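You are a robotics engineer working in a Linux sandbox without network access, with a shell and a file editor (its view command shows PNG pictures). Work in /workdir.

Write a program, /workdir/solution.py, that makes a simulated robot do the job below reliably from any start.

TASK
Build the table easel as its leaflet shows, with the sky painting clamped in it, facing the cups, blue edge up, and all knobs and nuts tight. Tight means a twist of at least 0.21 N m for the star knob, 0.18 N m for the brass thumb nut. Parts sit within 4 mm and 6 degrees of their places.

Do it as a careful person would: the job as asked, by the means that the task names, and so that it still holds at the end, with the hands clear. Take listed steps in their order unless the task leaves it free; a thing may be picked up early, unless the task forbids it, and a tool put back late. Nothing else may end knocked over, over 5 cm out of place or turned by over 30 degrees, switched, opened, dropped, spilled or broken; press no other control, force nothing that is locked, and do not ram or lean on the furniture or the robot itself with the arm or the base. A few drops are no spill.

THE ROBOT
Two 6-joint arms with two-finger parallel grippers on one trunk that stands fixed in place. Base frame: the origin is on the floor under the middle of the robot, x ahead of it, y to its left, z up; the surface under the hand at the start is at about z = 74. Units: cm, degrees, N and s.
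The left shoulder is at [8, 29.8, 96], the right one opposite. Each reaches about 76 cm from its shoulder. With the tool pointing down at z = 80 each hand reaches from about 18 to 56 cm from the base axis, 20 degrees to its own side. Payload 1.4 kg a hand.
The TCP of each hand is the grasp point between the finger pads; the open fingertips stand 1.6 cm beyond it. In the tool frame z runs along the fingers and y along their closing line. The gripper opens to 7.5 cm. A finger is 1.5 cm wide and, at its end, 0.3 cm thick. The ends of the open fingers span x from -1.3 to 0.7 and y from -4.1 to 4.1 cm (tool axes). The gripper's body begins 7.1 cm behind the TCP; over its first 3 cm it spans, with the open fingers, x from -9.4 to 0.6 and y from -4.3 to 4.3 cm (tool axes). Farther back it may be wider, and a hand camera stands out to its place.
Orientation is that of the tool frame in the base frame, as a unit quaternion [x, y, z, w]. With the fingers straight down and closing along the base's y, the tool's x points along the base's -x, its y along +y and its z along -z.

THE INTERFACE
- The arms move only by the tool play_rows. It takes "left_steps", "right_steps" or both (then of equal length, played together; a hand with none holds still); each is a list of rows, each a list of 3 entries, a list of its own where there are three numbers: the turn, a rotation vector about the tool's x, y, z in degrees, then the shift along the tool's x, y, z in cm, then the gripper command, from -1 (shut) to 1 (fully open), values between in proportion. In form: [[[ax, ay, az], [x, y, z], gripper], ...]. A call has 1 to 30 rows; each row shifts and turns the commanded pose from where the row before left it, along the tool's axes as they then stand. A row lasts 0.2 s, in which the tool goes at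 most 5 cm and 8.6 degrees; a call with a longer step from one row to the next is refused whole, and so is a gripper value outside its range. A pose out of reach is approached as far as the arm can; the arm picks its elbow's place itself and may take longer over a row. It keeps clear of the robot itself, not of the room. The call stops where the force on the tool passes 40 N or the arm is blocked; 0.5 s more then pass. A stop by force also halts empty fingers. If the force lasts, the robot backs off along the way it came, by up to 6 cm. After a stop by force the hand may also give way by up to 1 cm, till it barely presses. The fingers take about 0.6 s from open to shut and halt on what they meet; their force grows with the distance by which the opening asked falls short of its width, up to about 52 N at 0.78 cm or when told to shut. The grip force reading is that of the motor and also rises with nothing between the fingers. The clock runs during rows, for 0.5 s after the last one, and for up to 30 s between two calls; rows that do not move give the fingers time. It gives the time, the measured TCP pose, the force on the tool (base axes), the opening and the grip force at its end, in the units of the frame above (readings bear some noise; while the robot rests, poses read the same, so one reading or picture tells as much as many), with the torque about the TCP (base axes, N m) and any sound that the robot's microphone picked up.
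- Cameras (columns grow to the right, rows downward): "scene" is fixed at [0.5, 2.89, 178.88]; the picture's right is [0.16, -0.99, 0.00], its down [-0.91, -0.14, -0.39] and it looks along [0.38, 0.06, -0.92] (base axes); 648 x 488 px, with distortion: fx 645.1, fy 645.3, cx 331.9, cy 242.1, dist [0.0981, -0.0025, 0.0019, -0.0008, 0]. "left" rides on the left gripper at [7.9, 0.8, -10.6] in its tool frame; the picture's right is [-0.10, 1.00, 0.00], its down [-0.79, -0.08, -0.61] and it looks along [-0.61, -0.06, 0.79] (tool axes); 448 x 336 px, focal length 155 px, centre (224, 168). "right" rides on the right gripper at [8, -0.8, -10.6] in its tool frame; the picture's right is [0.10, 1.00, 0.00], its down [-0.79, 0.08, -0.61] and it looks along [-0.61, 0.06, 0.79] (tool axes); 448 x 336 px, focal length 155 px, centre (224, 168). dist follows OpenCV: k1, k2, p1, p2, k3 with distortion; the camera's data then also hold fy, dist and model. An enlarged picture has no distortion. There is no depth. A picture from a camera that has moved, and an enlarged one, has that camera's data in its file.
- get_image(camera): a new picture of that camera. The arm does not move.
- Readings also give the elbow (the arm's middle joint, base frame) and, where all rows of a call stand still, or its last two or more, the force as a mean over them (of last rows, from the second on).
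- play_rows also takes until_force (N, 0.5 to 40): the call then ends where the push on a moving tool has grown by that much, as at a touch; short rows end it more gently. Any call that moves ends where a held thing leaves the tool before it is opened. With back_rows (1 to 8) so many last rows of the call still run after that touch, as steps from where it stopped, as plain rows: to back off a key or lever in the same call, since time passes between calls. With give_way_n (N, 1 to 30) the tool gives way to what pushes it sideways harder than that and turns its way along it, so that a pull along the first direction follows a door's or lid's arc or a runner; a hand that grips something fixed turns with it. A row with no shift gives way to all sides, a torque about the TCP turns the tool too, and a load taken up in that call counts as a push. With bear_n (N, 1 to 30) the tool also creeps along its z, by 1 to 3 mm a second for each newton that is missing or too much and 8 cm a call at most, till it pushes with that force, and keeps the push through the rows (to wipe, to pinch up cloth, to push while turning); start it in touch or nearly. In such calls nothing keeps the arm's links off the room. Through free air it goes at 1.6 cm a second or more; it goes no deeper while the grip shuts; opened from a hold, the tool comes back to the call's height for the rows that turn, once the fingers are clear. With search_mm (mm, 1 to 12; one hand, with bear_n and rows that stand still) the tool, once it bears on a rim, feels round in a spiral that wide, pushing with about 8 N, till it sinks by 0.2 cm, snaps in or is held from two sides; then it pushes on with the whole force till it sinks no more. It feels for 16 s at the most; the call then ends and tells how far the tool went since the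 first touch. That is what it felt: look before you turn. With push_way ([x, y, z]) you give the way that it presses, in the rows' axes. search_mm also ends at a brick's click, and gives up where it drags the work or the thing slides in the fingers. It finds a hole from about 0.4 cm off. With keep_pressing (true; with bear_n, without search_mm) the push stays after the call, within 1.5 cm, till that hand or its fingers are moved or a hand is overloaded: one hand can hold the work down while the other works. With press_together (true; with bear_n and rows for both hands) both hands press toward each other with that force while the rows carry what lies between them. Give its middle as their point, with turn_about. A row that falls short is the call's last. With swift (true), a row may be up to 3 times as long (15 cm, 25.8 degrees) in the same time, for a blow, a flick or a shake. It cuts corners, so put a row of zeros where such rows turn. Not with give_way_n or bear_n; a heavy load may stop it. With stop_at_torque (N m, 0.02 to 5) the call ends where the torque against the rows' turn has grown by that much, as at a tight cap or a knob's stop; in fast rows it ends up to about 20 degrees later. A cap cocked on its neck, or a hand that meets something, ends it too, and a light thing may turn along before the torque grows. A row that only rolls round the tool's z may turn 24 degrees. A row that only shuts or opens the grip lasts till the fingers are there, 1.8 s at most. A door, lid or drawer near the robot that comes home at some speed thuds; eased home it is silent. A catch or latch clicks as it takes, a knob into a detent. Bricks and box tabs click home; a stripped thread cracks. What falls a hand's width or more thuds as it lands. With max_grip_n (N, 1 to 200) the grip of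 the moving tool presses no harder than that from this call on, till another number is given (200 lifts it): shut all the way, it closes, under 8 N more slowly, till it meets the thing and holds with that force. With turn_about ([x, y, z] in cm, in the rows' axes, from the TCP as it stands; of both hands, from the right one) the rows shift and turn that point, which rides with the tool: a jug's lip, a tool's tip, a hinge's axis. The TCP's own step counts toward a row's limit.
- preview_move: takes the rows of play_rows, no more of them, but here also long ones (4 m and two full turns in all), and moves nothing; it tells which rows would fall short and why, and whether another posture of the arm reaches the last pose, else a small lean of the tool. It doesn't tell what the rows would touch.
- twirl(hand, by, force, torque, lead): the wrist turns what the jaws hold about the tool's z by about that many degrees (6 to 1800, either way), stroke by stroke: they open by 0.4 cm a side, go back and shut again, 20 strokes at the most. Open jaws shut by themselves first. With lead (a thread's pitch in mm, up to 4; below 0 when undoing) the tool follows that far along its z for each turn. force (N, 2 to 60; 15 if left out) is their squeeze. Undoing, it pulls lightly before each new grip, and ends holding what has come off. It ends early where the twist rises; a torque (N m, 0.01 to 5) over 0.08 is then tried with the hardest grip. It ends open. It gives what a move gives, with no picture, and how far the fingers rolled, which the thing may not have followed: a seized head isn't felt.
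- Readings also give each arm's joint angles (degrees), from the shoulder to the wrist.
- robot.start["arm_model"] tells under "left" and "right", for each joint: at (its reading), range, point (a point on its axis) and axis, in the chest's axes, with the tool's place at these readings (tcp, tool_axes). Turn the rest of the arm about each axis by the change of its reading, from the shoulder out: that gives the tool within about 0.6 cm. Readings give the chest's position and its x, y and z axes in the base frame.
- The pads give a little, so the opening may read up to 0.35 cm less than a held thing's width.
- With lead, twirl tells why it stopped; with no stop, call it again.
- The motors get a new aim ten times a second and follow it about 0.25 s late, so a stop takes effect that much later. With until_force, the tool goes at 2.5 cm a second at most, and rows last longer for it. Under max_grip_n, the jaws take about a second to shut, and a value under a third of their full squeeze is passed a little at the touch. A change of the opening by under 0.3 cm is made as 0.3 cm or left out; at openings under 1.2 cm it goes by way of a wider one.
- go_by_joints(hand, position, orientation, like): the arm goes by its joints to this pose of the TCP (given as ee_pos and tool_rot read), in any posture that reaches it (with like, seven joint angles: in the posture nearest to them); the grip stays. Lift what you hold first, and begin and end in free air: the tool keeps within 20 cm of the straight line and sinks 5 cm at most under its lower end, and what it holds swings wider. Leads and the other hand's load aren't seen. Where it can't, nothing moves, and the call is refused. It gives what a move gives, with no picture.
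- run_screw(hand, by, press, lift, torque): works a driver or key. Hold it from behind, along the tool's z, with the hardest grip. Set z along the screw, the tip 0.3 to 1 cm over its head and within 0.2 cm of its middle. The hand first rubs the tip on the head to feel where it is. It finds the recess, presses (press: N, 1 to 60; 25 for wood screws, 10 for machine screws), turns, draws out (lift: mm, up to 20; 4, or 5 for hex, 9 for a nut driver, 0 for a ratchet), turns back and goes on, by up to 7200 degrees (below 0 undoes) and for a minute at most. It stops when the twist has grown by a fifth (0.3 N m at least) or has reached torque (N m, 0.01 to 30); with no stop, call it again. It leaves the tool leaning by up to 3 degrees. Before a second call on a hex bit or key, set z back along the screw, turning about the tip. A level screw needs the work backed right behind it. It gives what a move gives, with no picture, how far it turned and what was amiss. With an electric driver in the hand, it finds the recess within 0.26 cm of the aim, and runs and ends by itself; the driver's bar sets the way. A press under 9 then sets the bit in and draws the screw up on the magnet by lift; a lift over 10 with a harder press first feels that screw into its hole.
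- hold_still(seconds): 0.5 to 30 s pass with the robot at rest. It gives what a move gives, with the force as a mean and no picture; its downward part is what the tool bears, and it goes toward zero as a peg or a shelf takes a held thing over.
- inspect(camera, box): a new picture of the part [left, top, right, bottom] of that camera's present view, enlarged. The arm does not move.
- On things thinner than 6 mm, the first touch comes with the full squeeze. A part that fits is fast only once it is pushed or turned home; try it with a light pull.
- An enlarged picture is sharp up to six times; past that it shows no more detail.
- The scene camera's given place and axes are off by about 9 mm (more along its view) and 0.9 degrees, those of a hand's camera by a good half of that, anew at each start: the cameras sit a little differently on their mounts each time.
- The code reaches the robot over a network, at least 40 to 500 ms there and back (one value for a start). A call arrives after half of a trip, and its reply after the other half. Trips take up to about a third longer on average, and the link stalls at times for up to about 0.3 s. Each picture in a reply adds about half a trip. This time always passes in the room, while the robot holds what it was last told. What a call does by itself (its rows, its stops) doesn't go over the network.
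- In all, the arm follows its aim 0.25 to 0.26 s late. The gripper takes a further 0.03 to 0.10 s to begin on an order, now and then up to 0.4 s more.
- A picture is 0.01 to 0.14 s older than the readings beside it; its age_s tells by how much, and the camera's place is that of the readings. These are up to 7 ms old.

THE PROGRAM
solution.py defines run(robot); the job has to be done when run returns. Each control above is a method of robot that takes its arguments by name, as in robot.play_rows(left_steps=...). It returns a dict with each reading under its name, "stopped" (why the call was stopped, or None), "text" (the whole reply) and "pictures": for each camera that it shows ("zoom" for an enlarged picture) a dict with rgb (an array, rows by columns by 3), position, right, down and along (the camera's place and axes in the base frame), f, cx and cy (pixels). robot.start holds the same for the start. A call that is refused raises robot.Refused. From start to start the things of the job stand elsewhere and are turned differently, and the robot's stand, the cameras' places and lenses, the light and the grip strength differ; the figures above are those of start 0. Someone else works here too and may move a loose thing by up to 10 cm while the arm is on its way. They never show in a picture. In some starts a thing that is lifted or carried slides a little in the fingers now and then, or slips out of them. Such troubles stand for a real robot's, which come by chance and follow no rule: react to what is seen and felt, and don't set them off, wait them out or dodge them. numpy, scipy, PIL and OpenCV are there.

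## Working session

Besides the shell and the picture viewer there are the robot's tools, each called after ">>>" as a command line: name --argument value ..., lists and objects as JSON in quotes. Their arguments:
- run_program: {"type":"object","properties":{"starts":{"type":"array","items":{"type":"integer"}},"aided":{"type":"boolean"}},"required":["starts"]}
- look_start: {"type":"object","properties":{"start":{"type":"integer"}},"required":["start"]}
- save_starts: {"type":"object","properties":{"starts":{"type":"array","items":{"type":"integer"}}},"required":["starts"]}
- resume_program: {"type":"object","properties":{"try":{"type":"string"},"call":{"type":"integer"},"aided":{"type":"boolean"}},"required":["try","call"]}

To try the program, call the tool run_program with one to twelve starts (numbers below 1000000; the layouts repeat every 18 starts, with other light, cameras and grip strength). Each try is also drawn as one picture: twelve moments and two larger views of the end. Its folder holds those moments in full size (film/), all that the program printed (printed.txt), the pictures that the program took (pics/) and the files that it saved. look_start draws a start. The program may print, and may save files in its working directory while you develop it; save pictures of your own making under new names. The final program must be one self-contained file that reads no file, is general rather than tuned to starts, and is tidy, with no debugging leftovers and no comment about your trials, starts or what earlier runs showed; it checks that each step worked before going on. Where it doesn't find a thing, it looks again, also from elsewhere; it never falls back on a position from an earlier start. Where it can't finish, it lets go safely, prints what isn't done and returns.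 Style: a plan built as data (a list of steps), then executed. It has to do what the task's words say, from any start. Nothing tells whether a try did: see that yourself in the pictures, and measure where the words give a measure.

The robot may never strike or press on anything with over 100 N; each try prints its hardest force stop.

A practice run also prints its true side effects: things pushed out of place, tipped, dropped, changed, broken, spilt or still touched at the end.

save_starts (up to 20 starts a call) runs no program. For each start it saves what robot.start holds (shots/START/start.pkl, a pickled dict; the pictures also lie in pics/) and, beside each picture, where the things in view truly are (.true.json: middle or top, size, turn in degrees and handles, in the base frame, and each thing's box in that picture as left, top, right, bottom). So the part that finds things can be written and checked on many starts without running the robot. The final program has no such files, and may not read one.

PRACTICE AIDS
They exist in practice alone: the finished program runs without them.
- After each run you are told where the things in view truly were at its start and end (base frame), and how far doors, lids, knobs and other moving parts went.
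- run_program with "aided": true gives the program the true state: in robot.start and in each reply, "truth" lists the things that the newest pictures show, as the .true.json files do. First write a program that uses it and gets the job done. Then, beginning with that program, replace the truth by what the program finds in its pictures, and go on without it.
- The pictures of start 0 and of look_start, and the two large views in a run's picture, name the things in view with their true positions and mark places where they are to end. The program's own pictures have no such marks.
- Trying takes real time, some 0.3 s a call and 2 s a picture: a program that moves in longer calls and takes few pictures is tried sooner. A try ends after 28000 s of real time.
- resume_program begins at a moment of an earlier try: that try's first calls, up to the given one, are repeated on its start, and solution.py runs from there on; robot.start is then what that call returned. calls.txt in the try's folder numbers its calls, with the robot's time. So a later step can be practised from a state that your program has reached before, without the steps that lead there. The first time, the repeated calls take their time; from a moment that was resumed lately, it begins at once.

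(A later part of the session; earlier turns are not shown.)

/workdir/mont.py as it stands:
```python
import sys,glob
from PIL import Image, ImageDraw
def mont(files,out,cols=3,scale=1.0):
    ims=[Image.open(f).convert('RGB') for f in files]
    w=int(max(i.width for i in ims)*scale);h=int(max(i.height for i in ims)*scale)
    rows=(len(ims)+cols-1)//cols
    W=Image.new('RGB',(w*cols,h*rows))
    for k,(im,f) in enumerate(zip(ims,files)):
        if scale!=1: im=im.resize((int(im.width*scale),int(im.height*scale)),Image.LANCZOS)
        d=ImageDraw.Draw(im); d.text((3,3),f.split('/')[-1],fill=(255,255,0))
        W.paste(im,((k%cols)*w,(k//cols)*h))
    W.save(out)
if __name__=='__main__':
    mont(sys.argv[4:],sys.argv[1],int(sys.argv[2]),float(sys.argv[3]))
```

```bash
cd /workdir; echo == 242; awk '/STEP 5/{p=1} p' runs/050_start242/log.txt | grep -vE "  play|find " | cut -c1-215 | head -60
```

```text
== 242
 506 #260 STEP 5 tighten right knob cpu 96 real 708
 506 #260 stroke left [0.1 0.  1.8] [  0. 180.   0.] 500.0 330.0
 514 #264   study 119 base 0.95/421 beam 0.94/466 ledge 0.45/136 clamp 0.90/120 upright 0.57/70 upright 0.91/127 painting 0.85/116 nut 0.88/117 knob 0.81/175 robot 0.99/123 robot 0.95/129
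 522 #268   study 120 base 0.94/266 beam 0.94/285 upright 0.44/18 upright 1.00/23 knob 0.22/9 nut 0.71/76 knob 0.80/114 robot 0.99/81 robot 1.00/82
 522 #268 align [-0.23 -0.09 -0.12] [ 0.1 -0.3 -0.3]
 534 #274   study 121 base 0.90/271 beam 0.91/243 upright 0.44/18 upright 0.81/16 knob 0.21/14 nut 0.80/74 knob 0.82/115 robot 0.97/80 robot 0.98/81
 534 #274 turned 169 169 out 0.71 dragged -0.0 None [0.12 0.01 0.21] [-0.3 -0.3  0.4] [42.49 17.31 74.  ] [  0.    0.  -87.6]
 547 #280   study 122 base 0.94/272 beam 0.89/231 upright 0.44/16 upright 0.81/16 knob 0.15/13 nut 0.76/75 knob 0.65/115 robot 0.96/81 robot 1.00/81
 547 #280 turned 338 169 out 0.63 dragged -0.2 None [0.14 0.1  0.19] [-0.3 -0.3  0.8] [42.55 17.27 74.  ] [  0.    0.  -87.5]
 564 #288   study 123 base 0.91/261 beam 0.93/220 upright 0.46/13 upright 0.89/9 nut 0.82/77 knob 0.71/115 robot 0.98/81 robot 0.99/82
 564 #288 turned 507 169 out 0.57 dragged -0.1 None [0.25 0.26 0.3 ] [-0.2 -0.2  0.3] [42.55 17.28 74.  ] [  0.    0.  -87.4]
 577 #294   study 124 base 0.91/265 beam 0.89/230 upright 0.46/13 upright 0.83/12 nut 0.83/76 knob 0.71/114 robot 0.94/80 robot 0.98/81
 577 #294 turned 676 169 out 0.50 dragged -0.3 None [0.1  0.29 0.27] [-0.4 -0.2  0.6] [42.58 17.27 74.  ] [  0.    0.  -87.1]
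 589 #300   study 125 base 0.92/260 beam 0.92/221 upright 0.46/13 upright 0.80/10 nut 0.81/77 knob 0.75/114 robot 0.99/81 robot 0.96/81
 589 #300 turned 845 169 out 0.44 dragged 0.1 None [0.09 0.23 0.34] [-0.5 -0.3  0.1] [42.55 17.25 74.  ] [  0.    0.  -87.2]
 603 #307   study 126 base 0.90/260 beam 0.88/228 upright 0.42/12 upright 0.80/10 knob 0.12/8 nut 0.78/76 knob 0.80/115 robot 0.94/81 robot 0.99/81
 603 #307 turned 1015 169 out 0.38 dragged -0.1 None [0.23 0.21 0.31] [-0.1 -0.1  0.8] [42.59 17.25 74.  ] [  0.    0.  -87.1]
 618 #314   study 127 base 0.92/265 beam 0.90/226 upright 0.46/13 upright 0.83/12 nut 0.86/77 knob 0.75/114 robot 0.95/81 robot 1.00/82
 618 #314 turned 1184 169 out 0.33 dragged -0.2 None [0.08 0.13 0.17] [-0.2 -0.2  0.3] [42.61 17.22 74.  ] [  0.    0.  -86.9]
 633 #321   study 128 base 0.92/260 beam 0.92/215 upright 0.50/10 upright 0.90/10 nut 0.88/77 knob 0.67/114 robot 0.96/81 robot 1.00/81
 633 #321 turned 1353 169 out 0.26 dragged 0.0 None [0.28 0.24 0.25] [-0.6  0.4  0.4] [42.62 17.19 74.  ] [  0.    0.  -86.9]
 650 #329   study 129 base 0.92/263 beam 0.91/222 upright 0.46/13 upright 0.89/9 nut 0.81/77 knob 0.65/114 robot 1.00/81 robot 0.99/81
 650 #329 turned 1523 170 out 0.21 dragged -0.2 None [0.11 0.25 0.22] [-0.2  0.   0.3] [42.65 17.13 74.  ] [  0.    0.  -86.8]
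 661 #335   study 130 base 0.92/266 beam 0.87/233 upright 0.42/12 upright 0.83/12 nut 0.86/78 knob 0.70/114 robot 0.98/81 robot 0.98/81
 661 #335 turned 1692 169 out 0.15 dragged -0.4 None [0.05 0.32 0.12] [-0.4  0.1  0.6] [42.74 17.02 74.  ] [  0.    0.  -86.4]
 678 #342   study 131 base 0.93/262 beam 0.91/224 upright 0.75/12 nut 0.83/77 knob 0.75/115 robot 0.95/82 robot 0.99/81
 678 #342 turned 1861 169 out 0.10 dragged 0.0 None [0.22 0.02 0.1 ] [-0.3 -0.1  0.4] [42.74 17.03 74.  ] [  0.    0.  -86.4]
 698 #350   study 132 base 0.91/257 beam 0.92/226 upright 0.50/10 nut 0.77/77 knob 0.71/114 robot 0.95/82 robot 0.95/81
 698 #350 turned 2030 169 out 0.06 dragged -0.0 None [0.17 0.09 0.06] [-0.4 -0.   0.6] [42.77 17.04 74.  ] [  0.    0.  -86.4]
 720 #357   study 133 base 0.20/230 beam 0.19/242 nut 0.64/78 knob 0.45/115 robot 0.99/73 robot 1.00/79
 720 #357   study 134 base 0.16/270 beam 0.29/164 knob 0.00/0 nut 0.65/78 knob 0.62/114 robot 0.99/75 robot 1.00/76
 720 #357 seek base 0.2611683848797251 0.2611683848797251
 720 #357 TROUBLE tighten the base is not where it was 
 720 #359   study 135 base 0.11/270 beam 0.15/124 ledge 0.56/79 clamp 0.12/115 upright 0.89/65 upright 0.94/97 painting 0.87/87 knob 0.11/19 nut 0.82/40 knob 0.54/61
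 723 #360 TROUBLE tighten the left arm was held up on its way 
 729 #367   study 136 base 0.08/1196 beam 0.05/1060 ledge 0.53/934 clamp 0.22/989 upright 0.96/987 upright 0.94/462 rail 0.17/414 painting 0.82/597 cup 0.57/148 cup 0.22/259 knob 0.00/257 nut 0.22/147 nut 0.94/111 p
 736 #369   study 137 base 0.14/147 beam 0.12/116 ledge 0.98/176 clamp 0.30/93 upright 0.92/50 upright 0.64/89 rail 0.32/34 painting 0.74/70 knob 0.00/12 nut 0.61/18 nut 0.71/17 knob 0.32/25
 739 #371   study 138 base 0.07/197 beam 0.07/164 ledge 0.86/133 clamp 0.35/118 upright 0.95/146 upright 0.90/112 rail 0.33/70 painting 0.77/97 cup 0.27/52 knob 0.11/37 nut 0.56/18 nut 0.59/17 peg 0.74/31 peg 0.72/1
 742 #373   study 139 base 0.13/99 beam 0.06/33 clamp 0.19/156 rail 0.14/152 painting 0.93/144 cup 0.26/54 nut 0.67/21
 746 #375   study 140 base 0.07/104 beam 0.05/196 clamp 0.23/96 rail 0.14/126 painting 0.76/80 cup 0.91/35 cup 0.44/34 nut 0.55/20 nut 0.76/25 peg 0.78/37 knob 0.27/37
 757 #378   study 141 base 0.21/63 beam 0.17/41 clamp 0.21/110 rail 0.23/92 painting 0.67/48 cup 1.00/42 cup 0.25/40 nut 0.58/12 nut 0.71/17 peg 0.82/11 knob 0.59/17
 760 #380   study 142 base 0.17/52 beam 0.22/9 clamp 0.26/66 rail 0.16/50 painting 0.66/71 cup 0.95/38 cup 0.31/32
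 763 #382   study 143 base 0.14/152 beam 0.18/136 clamp 0.17/139 upright 0.84/49 upright 0.63/19 rail 0.15/13 painting 0.83/105 cup 0.15/61 knob 0.28/29 nut 0.67/18 nut 0.75/16 peg 0.75/16 peg 0.74/19 knob 0.45/29
 767 #384   study 144 base 0.07/158 beam 0.11/215 clamp 0.31/81 rail 0.21/82 cup 1.00/13 cup 0.35/34 nut 0.71/24 nut 0.89/28 knob 0.17/40
 771 #386   study 145 base 0.14/154 beam 0.16/73 ledge 0.71/82 clamp 0.22/177 upright 0.67/57 upright 0.85/68 rail 0.36/45 painting 0.92/190 cup 0.26/19 nut 0.54/13 nut 0.67/15 peg 0.77/13 knob 0.37/27
 778 #387 stroke left [0.1 0.  1.8] [  0. 180.   0.] 500.0 330.0
 786 #391   study 146 base 0.16/421 beam 0.20/449 ledge 0.46/142 clamp 0.08/93 upright 0.77/56 upright 0.92/123 painting 0.87/105 nut 0.58/102 knob 0.33/175 robot 1.00/129 robot 0.97/130
 786 #391   study 147 base 0.19/426 beam 0.20/333 ledge 0.47/144 clamp 0.07/94 upright 0.77/66 upright 0.90/127 painting 0.86/105 nut 0.58/102 knob 0.45/173 robot 1.00/129 robot 0.96/130
 786 #391 seek base 0.19043062200956937 0.24380574826560952
 786 #391 TROUBLE tighten the base is not where it was 
 786 #393   study 148 base 0.18/228 beam 0.13/101 ledge 0.45/143 clamp 0.13/95 upright 0.53/64 upright 0.89/124 painting 0.85/105 nut 0.72/36 knob 0.72/43
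 794 #400   study 149 base 0.10/1085 beam 0.08/1080 ledge 0.97/941 clamp 0.18/985 upright 0.96/982 upright 0.82/507 rail 0.15/410 painting 0.84/593 cup 0.65/147 cup 0.16/270 knob 0.00/282 nut 0.97/119 nut 0.95/110 p
 802 #402   study 150 base 0.13/142 beam 0.14/114 ledge 0.99/176 clamp 0.30/90 upright 0.84/55 upright 0.69/84 rail 0.37/30 painting 0.84/68 knob 0.00/10 nut 0.78/18 nut 0.71/17 peg 0.44/9 knob 0.71/24
 802 #402 again base 0.0 [42.24 18.93 74.  ] [  0.    0.  -85.8] [42.23 18.9  74.  ] [  0.    0.  -85.9]
 813 #404   study 151 base 0.09/198 beam 0.08/167 ledge 0.85/135 clamp 0.36/120 upright 0.95/126 upright 0.90/114 rail 0.36/69 painting 0.75/96 cup 0.29/52 knob 0.26/38 nut 0.59/17 nut 0.65/17 peg 0.68/28 peg 0.74/1
 813 #404 again base 0.0 [42.23 18.91 74.  ] [  0.    0.  -85.9] [42.23 18.9  74.  ] [  0.    0.  -85.9]
 825 #406   study 152 base 0.17/81 beam 0.04/23 clamp 0.18/152 rail 0.06/154 painting 0.91/148 cup 0.15/54 nut 0.48/21
 825 #406 again base 0.0 [42.23 18.9  74.  ] [  0.    0.  -85.9] [42.23 18.9  74.  ] [  0.    0.  -85.9]
 833 #408   study 153 base 0.09/106 beam 0.09/205 clamp 0.21/96 rail 0.15/127 painting 0.83/76 cup 0.91/34 cup 0.50/34 nut 0.50/20 nut 0.68/25 peg 0.69/35 knob 0.82/38
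 833 #408 again base 0.0 [42.23 18.91 74.  ] [  0.    0.  -85.9] [42.23 18.9  74.  ] [  0.    0.  -85.9]
```

```bash
cd /workdir; echo == 247; awk '/STEP 1 /{p=1} p' runs/050_start247/log.txt | grep -vE "find " | cut -c1-200 | head -64
```

```text
== 247
  62 #24 STEP 1 mount foot beam cpu 49 real 187
  62 #24 choose beam 1.2 right 1
  93 #25   play r 1  [  7.2  -61.47 107.79] F [0.0, 0.2, 0.2] M [0.0, -0.03, 0.0] gap 4.99 
 100 #26   play r 30  [28.27  3.77 82.59] F [-0.4, -0.5, 1.5] M [-0.01, 0.0, -0.02] gap 4.99 
 101 #27   play r 2  [25.56  5.38 81.71] F [-0.3, 0.9, 0.6] M [-0.03, 0.03, -0.02] gap 4.99 
 101 #28   study 46 base 0.94/275 beam 1.00/198 ledge 1.00/8 upright 0.90/115 upright 0.78/85 peg 0.84/31 robot 1.00/47 robot 0.93/46
 104 #29   play r 13  [25.41  5.72 80.03] F [1.3, 1.9, -0.9] M [-0.03, 0.03, -0.01] gap 4.99 
 107 #30   play r 10  [25.59  5.38 79.82] F [-0.6, -0.1, -1.1] M [-0.03, 0.02, -0.02] gap 4.99 
 110 #31   play r 10  [25.58  5.53 80.15] F [0.2, 0.0, 0.8] M [0.04, -0.02, 0.02] gap 4.99 
 110 #32   study 47 base 0.93/278 beam 1.00/205 upright 0.95/110 upright 0.75/77 peg 0.84/32 robot 0.98/47 robot 0.91/46
 110 #32 align [-0.01 -0.09 -0.13] [ 0.1 -0.2 -0.1]
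 114 #33   play r 16  [25.46  5.65 77.47] F [1.1, 1.4, 0.0] M [0.02, -0.03, 0.01] gap 4.99 
 116 #34   play r 1 {'max_grip_n': 200} [25.47  5.66 77.46] F [0.3, 0.1, -0.3] M [-0.16, 0.04, 0.02] gap 3.96 
 118 #35   play r 7  [25.41  5.45 81.61] F [2.6, 3.6, -4.4] M [0.03, 0.01, -0.02] gap 3.96 
 118 #36   study 48 base 0.93/271 beam 1.00/187 ledge 0.82/11 upright 0.91/116 upright 0.91/64 peg 0.81/31
 118 #36 lifted [-0.07  0.   -0.03] [-0.1  0.2 -0. ]
 120 #37   play r 21  [26.1   6.41 91.48] F [0.1, 0.1, -1.5] M [0.05, -0.03, 0.02] gap 0.0 stopped in row 6 (right hand): the held thing left the tool; the commanded pose is now the measured one
 120 #37 TROUBLE mount the beam is not where it was 
 120 #39   study 49 base 0.93/203 beam 0.40/148 ledge 0.74/76 upright 0.87/151 upright 0.94/112 peg 0.82/22
 127 #40   play r 30  [  7.75 -61.36 107.76] F [-0.2, -3.2, 2.3] M [-0.02, 0.01, 0.03] gap 0.0 
 128 #41   play r 1  [  6.63 -61.27 107.91] F [0.3, 0.3, -2.0] M [-0.05, 0.0, 0.05] gap 0.0 
 128 #47   study 50 base 0.88/1599 beam 0.17/777 ledge 0.83/1066 clamp 0.95/658 upright 0.99/939 upright 0.74/1000 rail 0.99/370 painting 0.92/632 cup 0.79/164 cup 0.69/203 knob 0.93/153 knob 0.79/168
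 128 #47 again beam 0.75 [28.62  7.27 74.  ] [ 0.   0.  98.5] [25.9   5.84 74.  ] [ 0.   0.  92.4]
 136 #48   play l 15  [30.68 44.76 96.01] F [-3.8, -0.9, -1.1] M [-0.01, -0.07, 0.03] gap 7.5 
 136 #49   study 51 base 0.95/219 beam 0.37/111 ledge 0.84/219 clamp 0.71/21 upright 0.96/89 upright 0.93/98 painting 0.84/43 knob 0.91/22 nut 0.69/16 nut 0.72/18 peg 0.79/19
 136 #49 again beam 0.75 [28.62  7.27 74.  ] [ 0.   0.  98.5] [25.9   5.84 74.  ] [ 0.   0.  92.4]
 140 #50   play l 10  [41.51 21.8  96.69] F [-0.3, 1.3, -1.2] M [0.03, 0.0, -0.03] gap 7.5 
 140 #51   study 52 base 0.83/328 beam 0.17/48 ledge 0.91/130 clamp 0.79/110 upright 0.99/145 upright 0.97/118 painting 0.82/108 cup 0.77/35 knob 0.90/21 nut 0.64/14 nut 0.71/17 peg 0.83/12 peg 0.70/2
 140 #51 again beam 0.75 [28.62  7.27 74.  ] [ 0.   0.  98.5] [25.9   5.84 74.  ] [ 0.   0.  92.4]
 144 #52   play l 8  [38.08  1.51 96.44] F [-0.3, 0.5, -0.6] M [-0.03, -0.01, 0.02] gap 7.5 
 144 #53   study 53 base 0.85/269 beam 0.11/119 clamp 0.85/48 upright 0.91/80 rail 1.00/86 painting 0.84/83 cup 0.84/37 cup 0.80/30 knob 0.81/21 knob 0.74/23 nut 0.71/14 nut 0.73/11
 144 #53 again beam 0.75 [28.62  7.27 74.  ] [ 0.   0.  98.5] [25.9   5.84 74.  ] [ 0.   0.  92.4]
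 151 #54   play l 27  [  6.15  60.82 107.48] F [1.0, -2.6, -3.6] M [0.05, 0.01, -0.02] gap 7.5 
 156 #55   play r 24  [ 32.76 -29.94  94.76] F [2.8, -0.6, 1.4] M [-0.02, 0.0, 0.03] gap 0.0 
 156 #56   study 54 base 1.00/25 beam 0.34/56 clamp 0.96/126 rail 0.84/67 painting 0.89/168 cup 0.86/42 cup 1.00/37 knob 0.79/34 knob 0.88/17 nut 0.71/14 peg 0.67/18
 156 #56 again beam 0.75 [28.62  7.27 74.  ] [ 0.   0.  98.5] [25.9   5.84 74.  ] [ 0.   0.  92.4]
 160 #57   play r 11  [ 41.9  -22.1   97.15] F [-3.7, -0.9, -1.7] M [0.02, 0.03, 0.02] gap 0.0 
 160 #58   study 55 base 0.97/298 beam 0.23/44 ledge 0.93/27 clamp 0.99/129 upright 0.84/117 upright 0.93/83 painting 0.85/105 cup 0.68/53 knob 0.91/22 nut 0.76/17 peg 0.81/16 peg 0.94/18
 160 #58 again beam 0.75 [28.62  7.27 74.  ] [ 0.   0.  98.5] [25.9   5.84 74.  ] [ 0.   0.  92.4]
 165 #59   play r 13  [31.18 -2.91 94.83] F [3.3, 1.0, 0.7] M [-0.04, -0.04, 0.02] gap 0.0 
 165 #60   study 56 base 0.87/265 beam 0.39/185 upright 0.96/117 upright 0.89/65 rail 0.99/79 painting 0.69/13 cup 0.97/33 knob 0.96/23 nut 0.69/16 nut 0.71/21 peg 0.76/21
 165 #60 again beam 0.76 [28.61  7.27 74.  ] [ 0.   0.  98.5] [25.9   5.84 74.  ] [ 0.   0.  92.4]
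 170 #61   play r 16  [37.65 -2.04 96.37] F [-3.1, -4.2, -1.8] M [0.01, -0.01, 0.02] gap 0.0 
 170 #62   study 57 base 0.99/284 beam 0.22/194 ledge 0.73/133 clamp 0.95/130 upright 0.88/110 upright 0.91/116 painting 0.79/146 knob 0.96/25 nut 0.86/21 nut 0.86/21 peg 0.75/20
 170 #62 again beam 0.73 [28.61  7.27 74.  ] [ 0.   0.  98.6] [25.9   5.84 74.  ] [ 0.   0.  92.4]
 178 #63   play r 27  [  6.96 -61.3  107.82] F [0.1, -2.3, 2.5] M [0.05, 0.0, -0.06] gap 0.0 
 178 #69   study 58 base 0.88/1600 beam 0.21/786 ledge 0.84/1065 clamp 0.95/660 upright 0.99/940 upright 0.74/1002 rail 0.99/373 painting 0.92/634 cup 0.85/164 cup 0.71/203 knob 0.92/153 knob 0.79/168
 178 #69 again beam 0.77 [28.63  7.26 74.  ] [ 0.   0.  98.5] [25.9   5.84 74.  ] [ 0.   0.  92.4]
 178 #69 choose beam 1.2 left 1
 184 #70   play l 1  [  6.14  60.91 107.56] F [0.3, 0.2, -0.2] M [0.01, -0.01, -0.01] gap 4.99 
 190 #71   play l 26  [28.67  7.53 81.74] F [0.5, 0.4, 1.9] M [0.04, 0.03, -0.01] gap 4.99 
 190 #72   study 59 base 0.85/348 beam 0.39/207 rail 0.91/44 painting 0.90/80 knob 0.43/30 nut 0.55/22 nut 0.47/30 peg 0.69/36 robot 1.00/52 robot 0.94/52
 190 #72   study 60 base 0.85/351 beam 0.39/205 rail 0.93/43 painting 0.87/79 knob 0.45/31 nut 0.55/22 nut 0.47/30 peg 0.72/36 robot 1.00/53 robot 0.94/52
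 190 #72 seek beam 0.10144927536231885 0.10144927536231885
 190 #72 TROUBLE mount the beam is not where it was 
 190 #74   study 61 base 0.83/353 beam 0.38/208 rail 0.90/41 painting 0.86/80 knob 0.45/31 nut 0.48/23 nut 0.47/30 peg 0.72/36
 197 #75   play l 26  [  6.42  60.64 107.59] F [0.3, -1.0, -2.3] M [0.03, 0.0, 0.01] gap 4.99 
 197 #81   study 62 base 0.89/1580 beam 0.60/905 ledge 0.84/1066 clamp 0.95/662 upright 0.99/939 upright 0.74/1000 rail 0.99/370 painting 0.91/635 cup 0.82/163 cup 0.72/202 knob 0.93/153 knob 0.79/168
 203 #82   play l 15  [30.48 45.08 96.01] F [-0.1, 0.4, 1.6] M [-0.03, -0.04, 0.02] gap 4.99 
 203 #83   study 63 base 0.95/210 beam 0.35/147 ledge 0.84/189 clamp 0.69/13 upright 0.95/105 upright 0.95/111 painting 0.84/38 knob 0.90/21 nut 0.71/17 nut 0.88/17 peg 0.80/20
 203 #83 again beam 0.66 [28.62  7.25 74.  ] [ 0.   0.  98.5] [28.63  7.26 74.  ] [ 0.   0.  98.5]
 208 #84   play l 10  [41.52 21.88 96.98] F [-3.6, 0.7, -1.5] M [0.01, 0.01, 0.0] gap 4.99 
 208 #85   study 64 base 0.88/314 beam 0.28/123 ledge 0.91/129 clamp 0.86/104 upright 0.96/146 upright 0.98/118 painting 0.83/105 cup 0.79/39 knob 0.91/22 nut 0.64/14 nut 0.76/17 peg 0.81/16 peg 0.60/
 208 #85 again beam 0.66 [28.62  7.25 74.  ] [ 0.   0.  98.5] [28.63  7.26 74.  ] [ 0.   0.  98.5]
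```

```bash
cd /workdir; echo == 248; awk '/STEP 20 /{p=1} p' runs/050_start248/log.txt | grep -vE "find " | cut -c1-190 | head -70
```

```text
== 248
1851 #924 STEP 20 mount right nut cpu 295 real 2448
1851 #924 choose nut 0.9 right 1
1858 #925   play l 30  [  8.42  60.97 109.09] F [0.6, -1.8, -1.4] M [-0.02, -0.02, 0.04] gap 3.91 
1859 #926   play l 2  [  5.15  61.14 108.32] F [0.4, 0.8, 1.3] M [-0.02, 0.0, 0.07] gap 3.91 
1861 #927   play r 1  [  6.48 -60.98 107.23] F [0.2, 0.5, 1.3] M [-0.01, 0.02, 0.01] gap 4.03 
1867 #928   play r 30  [54.81 -3.65 81.02] F [0.9, 1.0, 1.7] M [0.0, 0.11, 0.0] gap 4.03 
1868 #929   play r 1  [54.39 -2.75 80.63] F [-6.7, -3.3, 0.8] M [0.0, -0.04, -0.01] gap 4.03 
1868 #931   study 282 base 0.55/95 beam 0.90/157 ledge 0.71/108 painting 0.60/43 knob 0.69/85 nut 0.93/157 robot 1.00/45 robot 1.00/45
1873 #932   play r 15  [54.42 -2.71 77.5 ] F [1.3, 0.3, 1.3] M [0.0, 0.0, 0.01] gap 4.03 
1875 #933   play r 10  [54.14 -2.67 77.2 ] F [2.0, 1.0, 0.1] M [-0.03, 0.02, 0.02] gap 4.03 
1878 #934   play r 10  [54.24 -2.71 77.25] F [2.7, 1.4, 0.2] M [-0.04, 0.05, -0.02] gap 4.03 
1878 #936   study 283 base 0.70/110 beam 0.91/161 ledge 0.81/81 upright 0.38/21 painting 0.92/13 knob 0.48/89 nut 0.89/160 peg 0.14/14 robot 0.97/91 robot 0.99/83
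1878 #936   study 284 upright 0.80/30
1878 #936 seek upright 0.375 0.8235294117647058
1878 #936 align [0.12 0.06 0.15] [0.3 0.3 0.2]
1882 #937   play r 10  [54.41 -2.72 77.5 ] F [1.9, 2.0, 0.7] M [0.0, 0.01, -0.01] gap 4.03 
1885 #938   play r 14  [54.21 -2.77 75.91] F [1.7, 0.7, 0.5] M [-0.02, 0.03, 0.05] gap 4.03 
1886 #939   play r 1 {'max_grip_n': 200} [54.2  -2.76 75.9 ] F [0.8, 0.3, -0.7] M [0.01, -0.01, 0.01] gap 2.42 
1888 #940   play r 7  [54.07 -2.8  80.01] F [0.3, -0.6, -1.8] M [0.04, -0.02, 0.03] gap 2.42 
1888 #942   study 285 base 0.69/101 beam 0.75/163 ledge 0.90/115 upright 0.87/31 painting 0.87/45 knob 0.52/84 nut 0.82/108
1888 #942 lifted [-0.02  0.01  0.11] [-0.2 -0.9  0. ]
1894 #943   play r 25  [ 41.42   4.1  105.79] F [0.0, -0.4, 1.1] M [-0.01, 0.02, -0.01] gap 2.42 
1894 #943 watch 1.0 [ 39.51  17.9  111.43] [ 17.  129.1  -7.9] [-15.42  17.13   9.69]
1899 #944   play l 21  [ 39.1   17.45 111.62] F [2.3, -1.6, 2.0] M [0.01, 0.08, 0.01] gap 3.91 
1899 #945   study 286 clamp 0.91/56 upright 0.50/24 upright 0.47/19 rail 0.26/123 nut 0.90/10 nut 0.86/66 robot 0.94/48 robot 1.00/49
1899 #945   study 287 upright 0.67/21
1899 #945 seek upright 0.43478260869565216 0.72
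1899 #945   study 288 upright 0.58/26
1899 #945 seek upright 0.6153846153846154 0.6153846153846154
1899 #948   study 289 ledge 0.20/20 clamp 0.80/295 upright 0.53/184 upright 0.10/31 rail 0.93/550 painting 0.66/62 nut 0.73/139 nut 0.57/61
1899 #948   study 290 upright 0.62/16
1899 #948 seek upright 0.17647058823529413 0.7
1899 #948   study 291 upright 0.67/126
1899 #948 seek upright 0.5668449197860962 0.5668449197860962
1899 #948 seen 3.11 [0.24 0.45 3.11] [-0.4 -1.   0.7] [36.25  5.97 74.  ] [  0.    0.  -50.8]
1906 #949   play r 10  [ 41.46   3.52 105.36] F [1.7, 1.7, 0.3] M [0.03, 0.0, -0.02] gap 2.42 
1906 #952   study 292 ledge 0.76/45 clamp 0.83/344 upright 0.56/183 upright 0.62/16 rail 0.94/542 painting 0.78/78 nut 0.67/138 nut 0.57/65
1906 #952   study 293 upright 0.59/140
1906 #952 seek upright 0.5668449197860962 0.5668449197860962
1906 #952 seen 2.64 [-0.15 -0.04  2.64] [-0.1 -0.3 -0.2] [36.25  5.95 74.  ] [  0.    0.  -50.7]
1906 #952 align [ 0.05 -0.03 -0.17] [ 0.2 -0.3  0.1]
1910 #953   play r 10  [ 41.38   3.49 104.42] F [4.1, 3.8, 2.6] M [0.02, 0.03, -0.01] gap 2.42 
1910 #956   study 294 ledge 0.82/83 clamp 0.83/335 upright 0.53/184 upright 0.75/16 rail 0.93/537 painting 0.87/77 nut 0.76/139 nut 0.62/64
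1910 #956   study 295 upright 0.61/134
1910 #956 seek upright 0.5425531914893617 0.5425531914893617
1910 #956 seen 1.67 [0.01 0.   1.67] [ 0.  -0.1  0. ] [36.26  5.93 74.  ] [  0.    0.  -50.7]
1910 #956 align [-0.02  0.01  0.02] [-0.  -0.1 -0. ]
1915 #957   play r 12  [ 41.68   3.74 103.97] F [-4.1, -2.8, -0.1] M [0.02, -0.03, -0.02] gap 2.42 
1915 #957 entry [ 0.02 -0.22] 0.5999999999999985 1.219951773548189 [0.44 0.   1.22] [-0.  -1.6 -0. ]
1915 #960   study 296 ledge 0.67/43 clamp 0.83/333 upright 0.58/130 upright 0.74/23 rail 0.94/543 painting 0.87/79 nut 0.71/138 nut 0.63/68
1915 #960   study 297 upright 0.66/99
1915 #960 seek upright 0.5925925925925926 0.5925925925925926
1915 #960 seen 1.31 [0.13 0.07 1.31] [ 0.  -1.8 -0.7] [36.34  5.92 74.  ] [  0.   0. -50.]
1919 #961   play r 5  [ 41.67   3.83 104.75] F [-4.1, -3.2, -2.5] M [0.02, -0.04, 0.03] gap 2.42 
1922 #962   play r 10  [ 41.62   3.52 104.56] F [-4.3, -2.3, -3.5] M [0.07, -0.02, 0.03] gap 2.42 
1924 #963   play r 10  [ 41.45   3.44 104.32] F [1.0, 1.0, 1.3] M [0.01, 0.0, -0.03] gap 2.42 
1927 #964   play r 10  [ 41.45   3.46 104.15] F [4.8, 5.2, 3.8] M [-0.03, 0.05, 0.04] gap 2.42 
1927 #967   study 298 beam 0.12/8 ledge 0.81/99 clamp 0.90/315 upright 0.45/132 upright 0.82/22 rail 0.71/530 painting 0.85/68 nut 0.72/140 nut 0.63/65
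1927 #967   study 299 upright 0.65/130
1927 #967 seek upright 0.45652173913043476 0.6567164179104478
1927 #967 seen 1.36 [-0.02 -0.05  1.36] [-0.1  0.4  0.4] [36.3   5.86 74.  ] [  0.    0.  -50.1]
1927 #967 align [ 0.17 -0.05  0.26] [-0.1  0.4 -0.4]
1931 #968   play r 10  [ 41.35   3.46 104.37] F [4.3, 2.5, 1.8] M [-0.05, 0.05, 0.03] gap 2.42 
1934 #969   play r 10  [ 41.54   3.57 104.78] F [-4.2, -3.9, -2.9] M [0.0, -0.03, -0.02] gap 2.42 
1937 #970   play r 10  [ 41.37   3.54 104.47] F [-0.5, -0.4, 0.6] M [-0.04, 0.02, 0.02] gap 2.42 
1937 #973   study 300 ledge 0.82/77 clamp 0.90/317 upright 0.67/152 upright 0.73/22 rail 0.71/538 painting 0.87/68 nut 0.69/139 nut 0.69/64
1937 #973 seen 1.72 [0.05 0.04 1.72] [0.2 0.  0.2] [36.26  5.82 74.  ] [  0.    0.  -50.2]
1937 #973 align [-0.08  0.04 -0.01] [-0.3  0.  -0. ]
1941 #974   play r 12  [ 41.92   3.9  103.93] F [-0.9, 0.1, 4.4] M [0.0, -0.02, 0.0] gap 2.42 
1941 #974 entry [ 0.03 -0.42] 0.5999999999999985 1.19147293515843 [ 0.76 -0.05  1.19] [ 0.  -2.3 -0.3]
```

```bash
cd /workdir; awk '/STEP 20 /{p=1} p' runs/050_start248/log.txt | grep -E "entry|seen|TROUBLE|seated|down|again|seek nut|choose" | cut -c1-170 | sed -n 5,60p; awk '/STEP 5/{p=1} p' runs/050_start242/log.txt | grep -E "#3(4[3-9]|5[0-9]|60) " | grep play | cut -c1-230; echo; grep -hE "turned" runs/050_start24[3-9]/log.txt | awk '$4>1950' | cut -c1-130 | head -40; ls runs/050_start247/pics | grep png | sort -n | sed -n 30,40p | tr '\n' ' '; ls runs/050_start248/film | tail -3; python mont.py tmp/m.png 2 1.0 $(ls runs/050_start247/film/* | tail -1) $(ls runs/050_start248/film/* | tail -1)
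```

```text
1915 #957 entry [ 0.02 -0.22] 0.5999999999999985 1.219951773548189 [0.44 0.   1.22] [-0.  -1.6 -0. ]
1915 #960 seen 1.31 [0.13 0.07 1.31] [ 0.  -1.8 -0.7] [36.34  5.92 74.  ] [  0.   0. -50.]
1927 #967 seen 1.36 [-0.02 -0.05  1.36] [-0.1  0.4  0.4] [36.3   5.86 74.  ] [  0.    0.  -50.1]
1937 #973 seen 1.72 [0.05 0.04 1.72] [0.2 0.  0.2] [36.26  5.82 74.  ] [  0.    0.  -50.2]
1941 #974 entry [ 0.03 -0.42] 0.5999999999999985 1.19147293515843 [ 0.76 -0.05  1.19] [ 0.  -2.3 -0.3]
1941 #977 seen 1.3 [ 0.78 -0.06  1.3 ] [ 0.1 -2.3 -0.2] [36.21  5.72 74.  ] [  0.    0.  -50.3]
1948 #982 seen 1.62 [-0.04  0.01  1.62] [-0.1  0.2 -0. ] [36.19  5.71 74.  ] [  0.    0.  -50.3]
1952 #983 entry [ 0.02 -0.22] 0.5999999999999985 1.2502954444783398 [0.76 0.05 1.25] [ 0.1 -2.2  0.1]
1952 #986 seen 1.33 [ 0.51 -0.04  1.33] [ 0.1 -2.2 -0.2] [36.12  5.71 74.  ] [  0.   0. -50.]
1961 #992 seen 1.57 [0.09 0.11 1.57] [-0.1  0.4  0.2] [36.13  5.69 74.  ] [  0.    0.  -50.1]
1970 #998 seen 1.76 [ 0.04 -0.03  1.76] [-0.  0. -0.] [36.16  5.7  74.  ] [  0.    0.  -50.1]
1975 #999 entry [ 0.12 -0.27] 0.5999999999999985 1.2456798871268546 [0.65 0.04 1.25] [ 0.1 -2.1 -0. ]
1975 #1002 seen 1.32 [ 0.47 -0.02  1.32] [ 0.1 -2.2 -0.3] [36.15  5.69 74.  ] [  0.    0.  -49.9]
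1982 #1007 seen 1.63 [0.16 0.08 1.63] [ 0.  -0.2  0.2] [36.08  5.65 74.  ] [  0.    0.  -50.1]
1991 #1013 seen 1.94 [0.07 0.07 1.94] [-0.1 -0.3  0.1] [36.07  5.65 74.  ] [  0.    0.  -50.2]
2004 #1017 entry [-0.08 -0.29] 0.5999999999999985 1.244665673048317 [0.69 0.03 1.24] [-0.  -2.4 -0.1]
2004 #1020 seen 1.33 [ 0.52 -0.01  1.33] [-0.  -2.5 -0.2] [36.15  5.67 74.  ] [  0.    0.  -50.2]
2011 #1025 seen 1.76 [0.13 0.09 1.76] [-0.1 -0.1  0.4] [36.11  5.65 74.  ] [  0.    0.  -50.2]
2014 #1029 seen 1.62 [0.07 0.05 1.62] [0.2 0.1 0. ] [36.1   5.63 74.  ] [  0.    0.  -50.2]
2019 #1030 entry [ 0.   -0.02] 0.5999999999999985 1.3035081442540672 [ 0.75 -0.07  1.3 ] [ 0.1 -2.4 -0.1]
2019 #1033 seen 1.36 [ 0.61 -0.12  1.36] [ 0.1 -2.4 -0.3] [36.08  5.6  74.  ] [  0.    0.  -50.1]
2028 #1039 seen 1.57 [0.16 0.04 1.57] [0.2 0.2 0.1] [36.09  5.61 74.  ] [  0.    0.  -50.2]
2035 #1044 seen 1.69 [ 0.   -0.06  1.69] [ 0.  -0.1  0.1] [36.09  5.61 74.  ] [  0.    0.  -50.2]
2039 #1045 entry [ 0.14 -0.49] 0.5999999999999985 0.8213025142613191 [0.22 0.01 0.82] [ 0.1 -0.8  0. ]
2039 #1048 seen 0.8 [ 0.05 -0.02  0.8 ] [ 0.1 -0.9 -0. ] [36.12  5.63 74.  ] [  0.    0.  -50.2]
2044 #1049 down 0.4 [ 0.01 -0.03  0.75] [-0.  -0.9 -0.2]
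2044 #1052 seen 0.76 [-0.66 -0.19  0.76] [-0.  -1.  -0.5] [36.31  5.77 74.  ] [  0.    0.  -49.8]
2049 #1057 seek nut 0.35564853556485354 0.35564853556485354
2049 #1057 seated right nut [-0.01  0.49  0.76] [ 0.  0. 90.] 0.35564853556485354 0.35564853556485354 []
2053 #1062 seek nut 0.44360902255639095 0.44360902255639095
2053 #1062 seated right nut [-0.09  0.25  0.69] [1.5 0.2 0.1] 0.4628099173553719 0.44360902255639095 []
2053 #1062 TROUBLE mount the nut is not where it was 
2068 #1072 again nut 0.81 [32.2  -3.36 74.  ] [0. 0. 0.] [42.42  4.53 74.02] [  1.5  -0.5 -50.4]
2068 #1072 choose nut 2.3 right 2
2090 #1080 seek nut 0.4906832298136646 0.4906832298136646
2110 #1091 seen 2.49 [-0.07  0.22  2.49] [-0.  -0.1  0.6] [36.09  5.6  74.  ] [  0.    0.  -50.5]
2121 #1097 seen 1.65 [-0.05 -0.14  1.65] [ 0.   0.  -0.1] [36.07  5.62 74.  ] [  0.    0.  -50.5]
2130 #1103 seen 1.54 [0.   0.02 1.54] [ 0.1  0.2 -0.2] [36.08  5.63 74.  ] [  0.    0.  -50.5]
2138 #1105 entry [ 0.02 -0.22] 0.5999999999999985 1.3407003322718651 [ 0.63 -0.18  1.34] [ 0.1 -2.2 -0.2]
2138 #1108 seen 1.43 [ 0.3  -0.1   1.43] [ 0.  -1.6 -0.3] [36.09  5.66 74.  ] [  0.    0.  -50.3]
2149 #1115 seen 1.61 [ 0.17 -0.08  1.61] [0.1 0.2 0. ] [36.08  5.68 74.  ] [  0.    0.  -50.4]
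2156 #1120 seen 1.71 [ 0.09 -0.08  1.71] [ 0.   0.3 -0. ] [36.06  5.67 74.  ] [  0.    0.  -50.4]
2163 #1122 entry [ 0.03 -0.42] 0.5999999999999985 1.3212270959237884 [ 0.61 -0.13  1.32] [ 0.  -2.3 -0.1]
2163 #1125 seen 1.38 [0.37 0.04 1.38] [ 0.1 -1.5 -0.1] [36.02  5.68 74.  ] [  0.    0.  -50.3]
2176 #1134 seek nut 0.24242424242424243 0.42528735632183906
2176 #1134 seated right nut [-0.25  0.25  1.51] [ 0.1 -0.  90. ] 0.42528735632183906 0.42528735632183906 []
2181 #1139 seek nut 0.15648854961832062 0.15648854961832062
2181 #1139 seated right nut [0.01 0.02 0.6 ] [-0.  0.  0.] 0.15648854961832062 0.15648854961832062 []
2181 #1139 TROUBLE mount the nut is not where it was 
2205 #1151 again nut 0.25 [62.23  1.52 74.  ] [0. 0. 0.] [42.35  4.34 74.  ] [ -0.    0.  -50.4]
2209 #1153 again nut 0.23 [62.23  1.53 74.  ] [0. 0. 0.] [42.35  4.34 74.  ] [ -0.    0.  -50.4]
2221 #1156 again nut 0.23 [62.23  1.53 74.  ] [0. 0. 0.] [42.35  4.34 74.  ] [ -0.    0.  -50.4]
2225 #1158 again nut 0.27 [61.87  1.93 74.  ] [ 0.  0. -0.] [42.35  4.34 74.  ] [ -0.    0.  -50.4]
2229 #1160 again nut 0.28 [61.88  1.91 74.  ] [ 0.  0. -0.] [42.35  4.34 74.  ] [ -0.    0.  -50.4]
2236 #1167 again nut 0.23 [62.29  1.6  74.  ] [0. 0. 0.] [42.35  4.34 74.  ] [ -0.    0.  -50.4]
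2244 #1169 again nut 0.24 [62.29  1.6  74.  ] [0. 0. 0.] [42.35  4.34 74.  ] [ -0.    0.  -50.4]
 681 #343   play l 10  [47.55  6.67 81.77] F [-3.5, 1.7, 0.9] M [0.01, 0.0, 0.01] gap 4.35 
 684 #344   play l 10  [47.53  6.72 81.57] F [0.5, -0.3, 0.1] M [0.05, 0.01, 0.03] gap 4.35 
 685 #345   play l 1 {'max_grip_n': 200} [47.49  6.75 81.57] F [4.5, -2.6, 2.7] M [0.17, 0.16, -0.02] gap 2.99 
 692 #346   play l 30 {'swift': False, 'stop_at_torque': 0.27} [47.05  6.42 81.39] F [3.0, -6.6, 5.6] M [0.22, -0.33, 0.08] gap 2.99 
 694 #347   play l 7 {'swift': False, 'stop_at_torque': 0.27} [46.91  6.49 81.44] F [3.0, -3.3, 6.4] M [-0.3, -0.34, 0.09] gap 2.99 
 694 #348   play l 1  [46.79  6.64 81.41] F [-4.3, 1.5, 4.2] M [-0.02, -0.07, 0.0] gap 4.38 
 698 #349   play l 12 {'swift': True} [47.32  6.68 81.49] F [-3.2, 1.0, -0.3] M [0.0, -0.03, -0.04] gap 4.38 
 701 #351   play l 10  [47.53  6.75 81.62] F [-0.3, -0.2, 0.6] M [0.0, -0.02, -0.01] gap 4.38 
 702 #352   play l 1 {'max_grip_n': 200} [47.5   6.77 81.5 ] F [0.3, 0.2, -0.2] M [-0.02, 0.0, 0.0] gap 3.07 
 712 #353   play l 30 {'swift': False, 'stop_at_torque': 0.27} [47.03  6.46 81.31] F [3.5, -5.3, 6.0] M [-0.05, -0.37, 0.31] gap 3.07 
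 715 #354   play l 7 {'swift': False, 'stop_at_torque': 0.27} [46.94  6.66 81.38] F [0.9, -5.8, 6.7] M [0.17, -0.38, 0.43] gap 3.07 
 717 #355   play l 1  [46.89  6.61 81.43] F [0.0, 0.9, 0.3] M [0.03, 0.0, 0.01] gap 4.35 left hand out of reach, approached as far as the arm can: row 1 (row 1: the arm can't take that pose from this posture; short by 0.0 cm and 3
 720 #356   play l 12 {'swift': True} [47.18  7.31 81.12] F [5.7, -1.6, 1.7] M [0.13, 0.08, -0.43] gap 4.49 
 723 #360   play l 29  [49.44 13.54 83.62] F [3.3, -0.2, -0.7] M [0.0, 0.02, -0.01] gap 4.29 stopped in row 4 (left hand): the held thing left the tool; the commanded pose is now the measured one

 398 #176 turned 2031 170 out 0.13 dragged 0.1 None [0.02 0.09 0.04] [-0.   0.2  0.6] [44.5  16.62 74.  ] [  0.    0.  -89.9]
 414 #182 turned 2189 158 out 0.08 dragged 0.4 stopped in row 5 (left hand): the torque grew by the amount asked; the [0.09 0.15 0
 423 #188 turned 2190 1 out 0.07 dragged 0.5 stopped in row 4 (left hand): the torque grew by the amount asked; the [-0.05  0.25  
 692 #314 turned 2035 169 out 0.09 dragged -0.0 None [ 0.04 -0.05 -0.12] [0.6 0.1 0.3] [44.41 16.47 74.  ] [ -0.   -0.  -90.3]
 709 #320 turned 2193 158 out 0.04 dragged 2.2 stopped in row 6 (left hand): the torque grew by the amount asked; the [ 0.14 -0.11
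 720 #327 turned 2195 2 out 0.04 dragged -0.1 stopped in row 4 (left hand): the torque grew by the amount asked; the [ 0.19  0.16 
1910 #900 turned 2037 120 out 0.08 dragged -0.1 None [-0.03  0.02 -0.09] [0.5 0.2 0.4] [40.66  8.67 74.  ] [  -0.    -0.  -119.8]
1923 #905 turned 2157 120 out 0.06 dragged 0.4 None [ 0.07  0.13 -0.11] [-0.   0.2 -0. ] [40.71  8.7  74.  ] [  -0.    -0.  -120.2
1936 #912 turned 2177 20 out 0.06 dragged -0.2 stopped in row 6 (left hand): the torque grew by the amount asked; the [ 0.01 -0.18
1945 #918 turned 2188 12 out 0.06 dragged -0.2 stopped in row 7 (left hand): the torque grew by the amount asked; the [ 0.02 -0.04
2234 #1061 turned 2038 120 out 0.16 dragged 0.0 None [ 0.11 -0.1   0.01] [0.5 0.1 0.4] [39.99  7.94 74.  ] [  -0.    -0.  -118.7]
2248 #1067 turned 2158 120 out 0.13 dragged -0.1 None [ 0.03  0.1  -0.04] [0.2 0.1 0.5] [39.95  7.9  74.  ] [  -0.    -0.  -118.6]
2256 #1072 turned 2187 29 out 0.12 dragged -0.0 stopped in row 8 (left hand): the torque grew by the amount asked; the [ 0.13  0.1
2265 #1078 turned 2188 1 out 0.20 dragged -0.2 stopped in row 3 (left hand): the torque grew by the amount asked; the [ 0.02  0.02
 392 #173 turned 2034 169 out 0.11 dragged -0.0 None [0.08 0.16 0.14] [0.  0.4 0.4] [38.34  2.81 74.  ] [ 0.  0. 92.]
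 410 #180 turned 2197 163 out 0.06 dragged 0.3 stopped in row 6 (right hand): the torque grew by the amount asked; th [0.1  0.01 0
 418 #186 turned 2199 1 out 0.06 dragged 0.0 stopped in row 4 (right hand): the torque grew by the amount asked; th [-0.07  0.19  
 708 #331 turned 2033 169 out 0.11 dragged 0.0 None [-0.08  0.15  0.06] [-0.3  0.1  0.2] [38.57  3.35 74.  ] [ 0.   0.  90.1]
 733 #339 turned 2200 167 out 0.07 dragged 0.0 None [-0.01  0.06  0.11] [-0.2  0.3  0.1] [38.57  3.36 74.  ] [ 0.   0.  90.1]
 738 #344 turned 2202 2 out 0.06 dragged 1.2 stopped in row 3 (left hand): the torque grew by the amount asked; the [0.19 0.38 0.0
 746 #350 turned 2202 0 out 0.06 dragged 0.0 stopped in row 4 (left hand): the torque grew by the amount asked; the [ 0.05 -0.01 -
1980 #976 turned 2037 120 out 0.13 dragged -0.2 None [-0.2   0.05 -0.1 ] [ 0.4 -0.   0.1] [42.09  1.87 74.  ] [  0.    0.  -60.3]
1999 #984 turned 2157 119 out 0.11 dragged 0.1 None [-0.01 -0.15 -0.17] [ 0.  -0.1 -0.1] [42.02  1.96 74.  ] [  0.    0.  -60.4]
2010 #990 turned 2190 33 out 0.19 dragged 0.1 stopped in row 9 (left hand): the torque grew by the amount asked; the [ 0.11 -0.03 
2016 #995 turned 2193 4 out 0.11 dragged 0.1 stopped in row 4 (left hand): the torque grew by the amount asked; the [-0.13 -0.01 -
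2377 #1197 turned 1973 90 out 0.14 dragged -0.1 None [ 0.09 -0.09 -0.04] [0.3 0.4 0.1] [40.99  1.82 74.  ] [  0.    0.  -59.6]
2388 #1202 turned 2062 90 out 0.11 dragged -0.0 None [ 0.04 -0.07 -0.  ] [0.4 0.1 0.1] [40.96  1.83 74.  ] [  0.    0.  -59.6]
2398 #1207 turned 2152 90 out 0.09 dragged 0.1 None [ 0.1  -0.09  0.01] [ 0.2 -0.1  0.1] [40.92  1.8  74.  ] [  0.    0.  -59.7]
2406 #1212 turned 2175 23 out 0.09 dragged -0.1 stopped in row 7 (left hand): the torque grew by the amount asked; the [-0.1  -0.0
2412 #1217 turned 2176 1 out 0.08 dragged -0.0 stopped in row 3 (left hand): the torque grew by the amount asked; the [-0.01 -0.01
 415 #186 turned 2034 169 out 0.06 dragged -0.1 None [ 0.05  0.12 -0.  ] [-0.2  0.1  0.4] [30.27  7.6  74.  ] [  0.    0.  -87.6]
 430 #192 turned 2189 155 out 0.03 dragged 0.2 stopped in row 4 (left hand): the torque grew by the amount asked; the [0.14 0.05 0
 438 #198 turned 2189 0 out -0.00 dragged 0.5 stopped in row 3 (left hand): the torque grew by the amount asked; the [0.08 0.28 0.
 668 #320 turned 2034 170 out 0.04 dragged -0.2 None [0.15 0.07 0.01] [-0.1 -0.1  0.4] [30.49  7.64 74.  ] [  0.    0.  -87.5]
 686 #327 turned 2189 155 out -0.03 dragged -0.2 stopped in row 4 (left hand): the torque grew by the amount asked; the [0.17 0.16
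 693 #333 turned 2191 1 out -0.02 dragged 1.9 stopped in row 4 (left hand): the torque grew by the amount asked; the [-0.02  0.2  
1992 #1003 turned 1960 140 out 0.06 dragged 0.0 None [ 0.08 -0.   -0.19] [0.6 0.2 0.1] [38.5   6.78 74.  ] [  0.    0.  -50.1]
2008 #1010 turned 2100 140 out 0.02 dragged 0.1 None [ 0.03  0.08 -0.09] [ 0.1  0.4 -0.1] [38.44  6.75 74.  ] [  0.    0.  -50.2]
2018 #1015 turned 2178 79 out -0.01 dragged 0.3 stopped in row 19 (left hand): the torque grew by the amount asked; th [ 0.06  0.0
2024 #1020 turned 2186 7 out 0.00 dragged -0.1 stopped in row 5 (left hand): the torque grew by the amount asked; the [ 0.07  0.07
068_left.png 072_right.png 074_right.png 077_right.png 079_right.png 082_zoom.png 083_zoom.png 084_zoom.png 085_zoom.png 086_zoom.png 087_zoom.png 09_1681s.png
10_1967s.png
11_2337s.png
```

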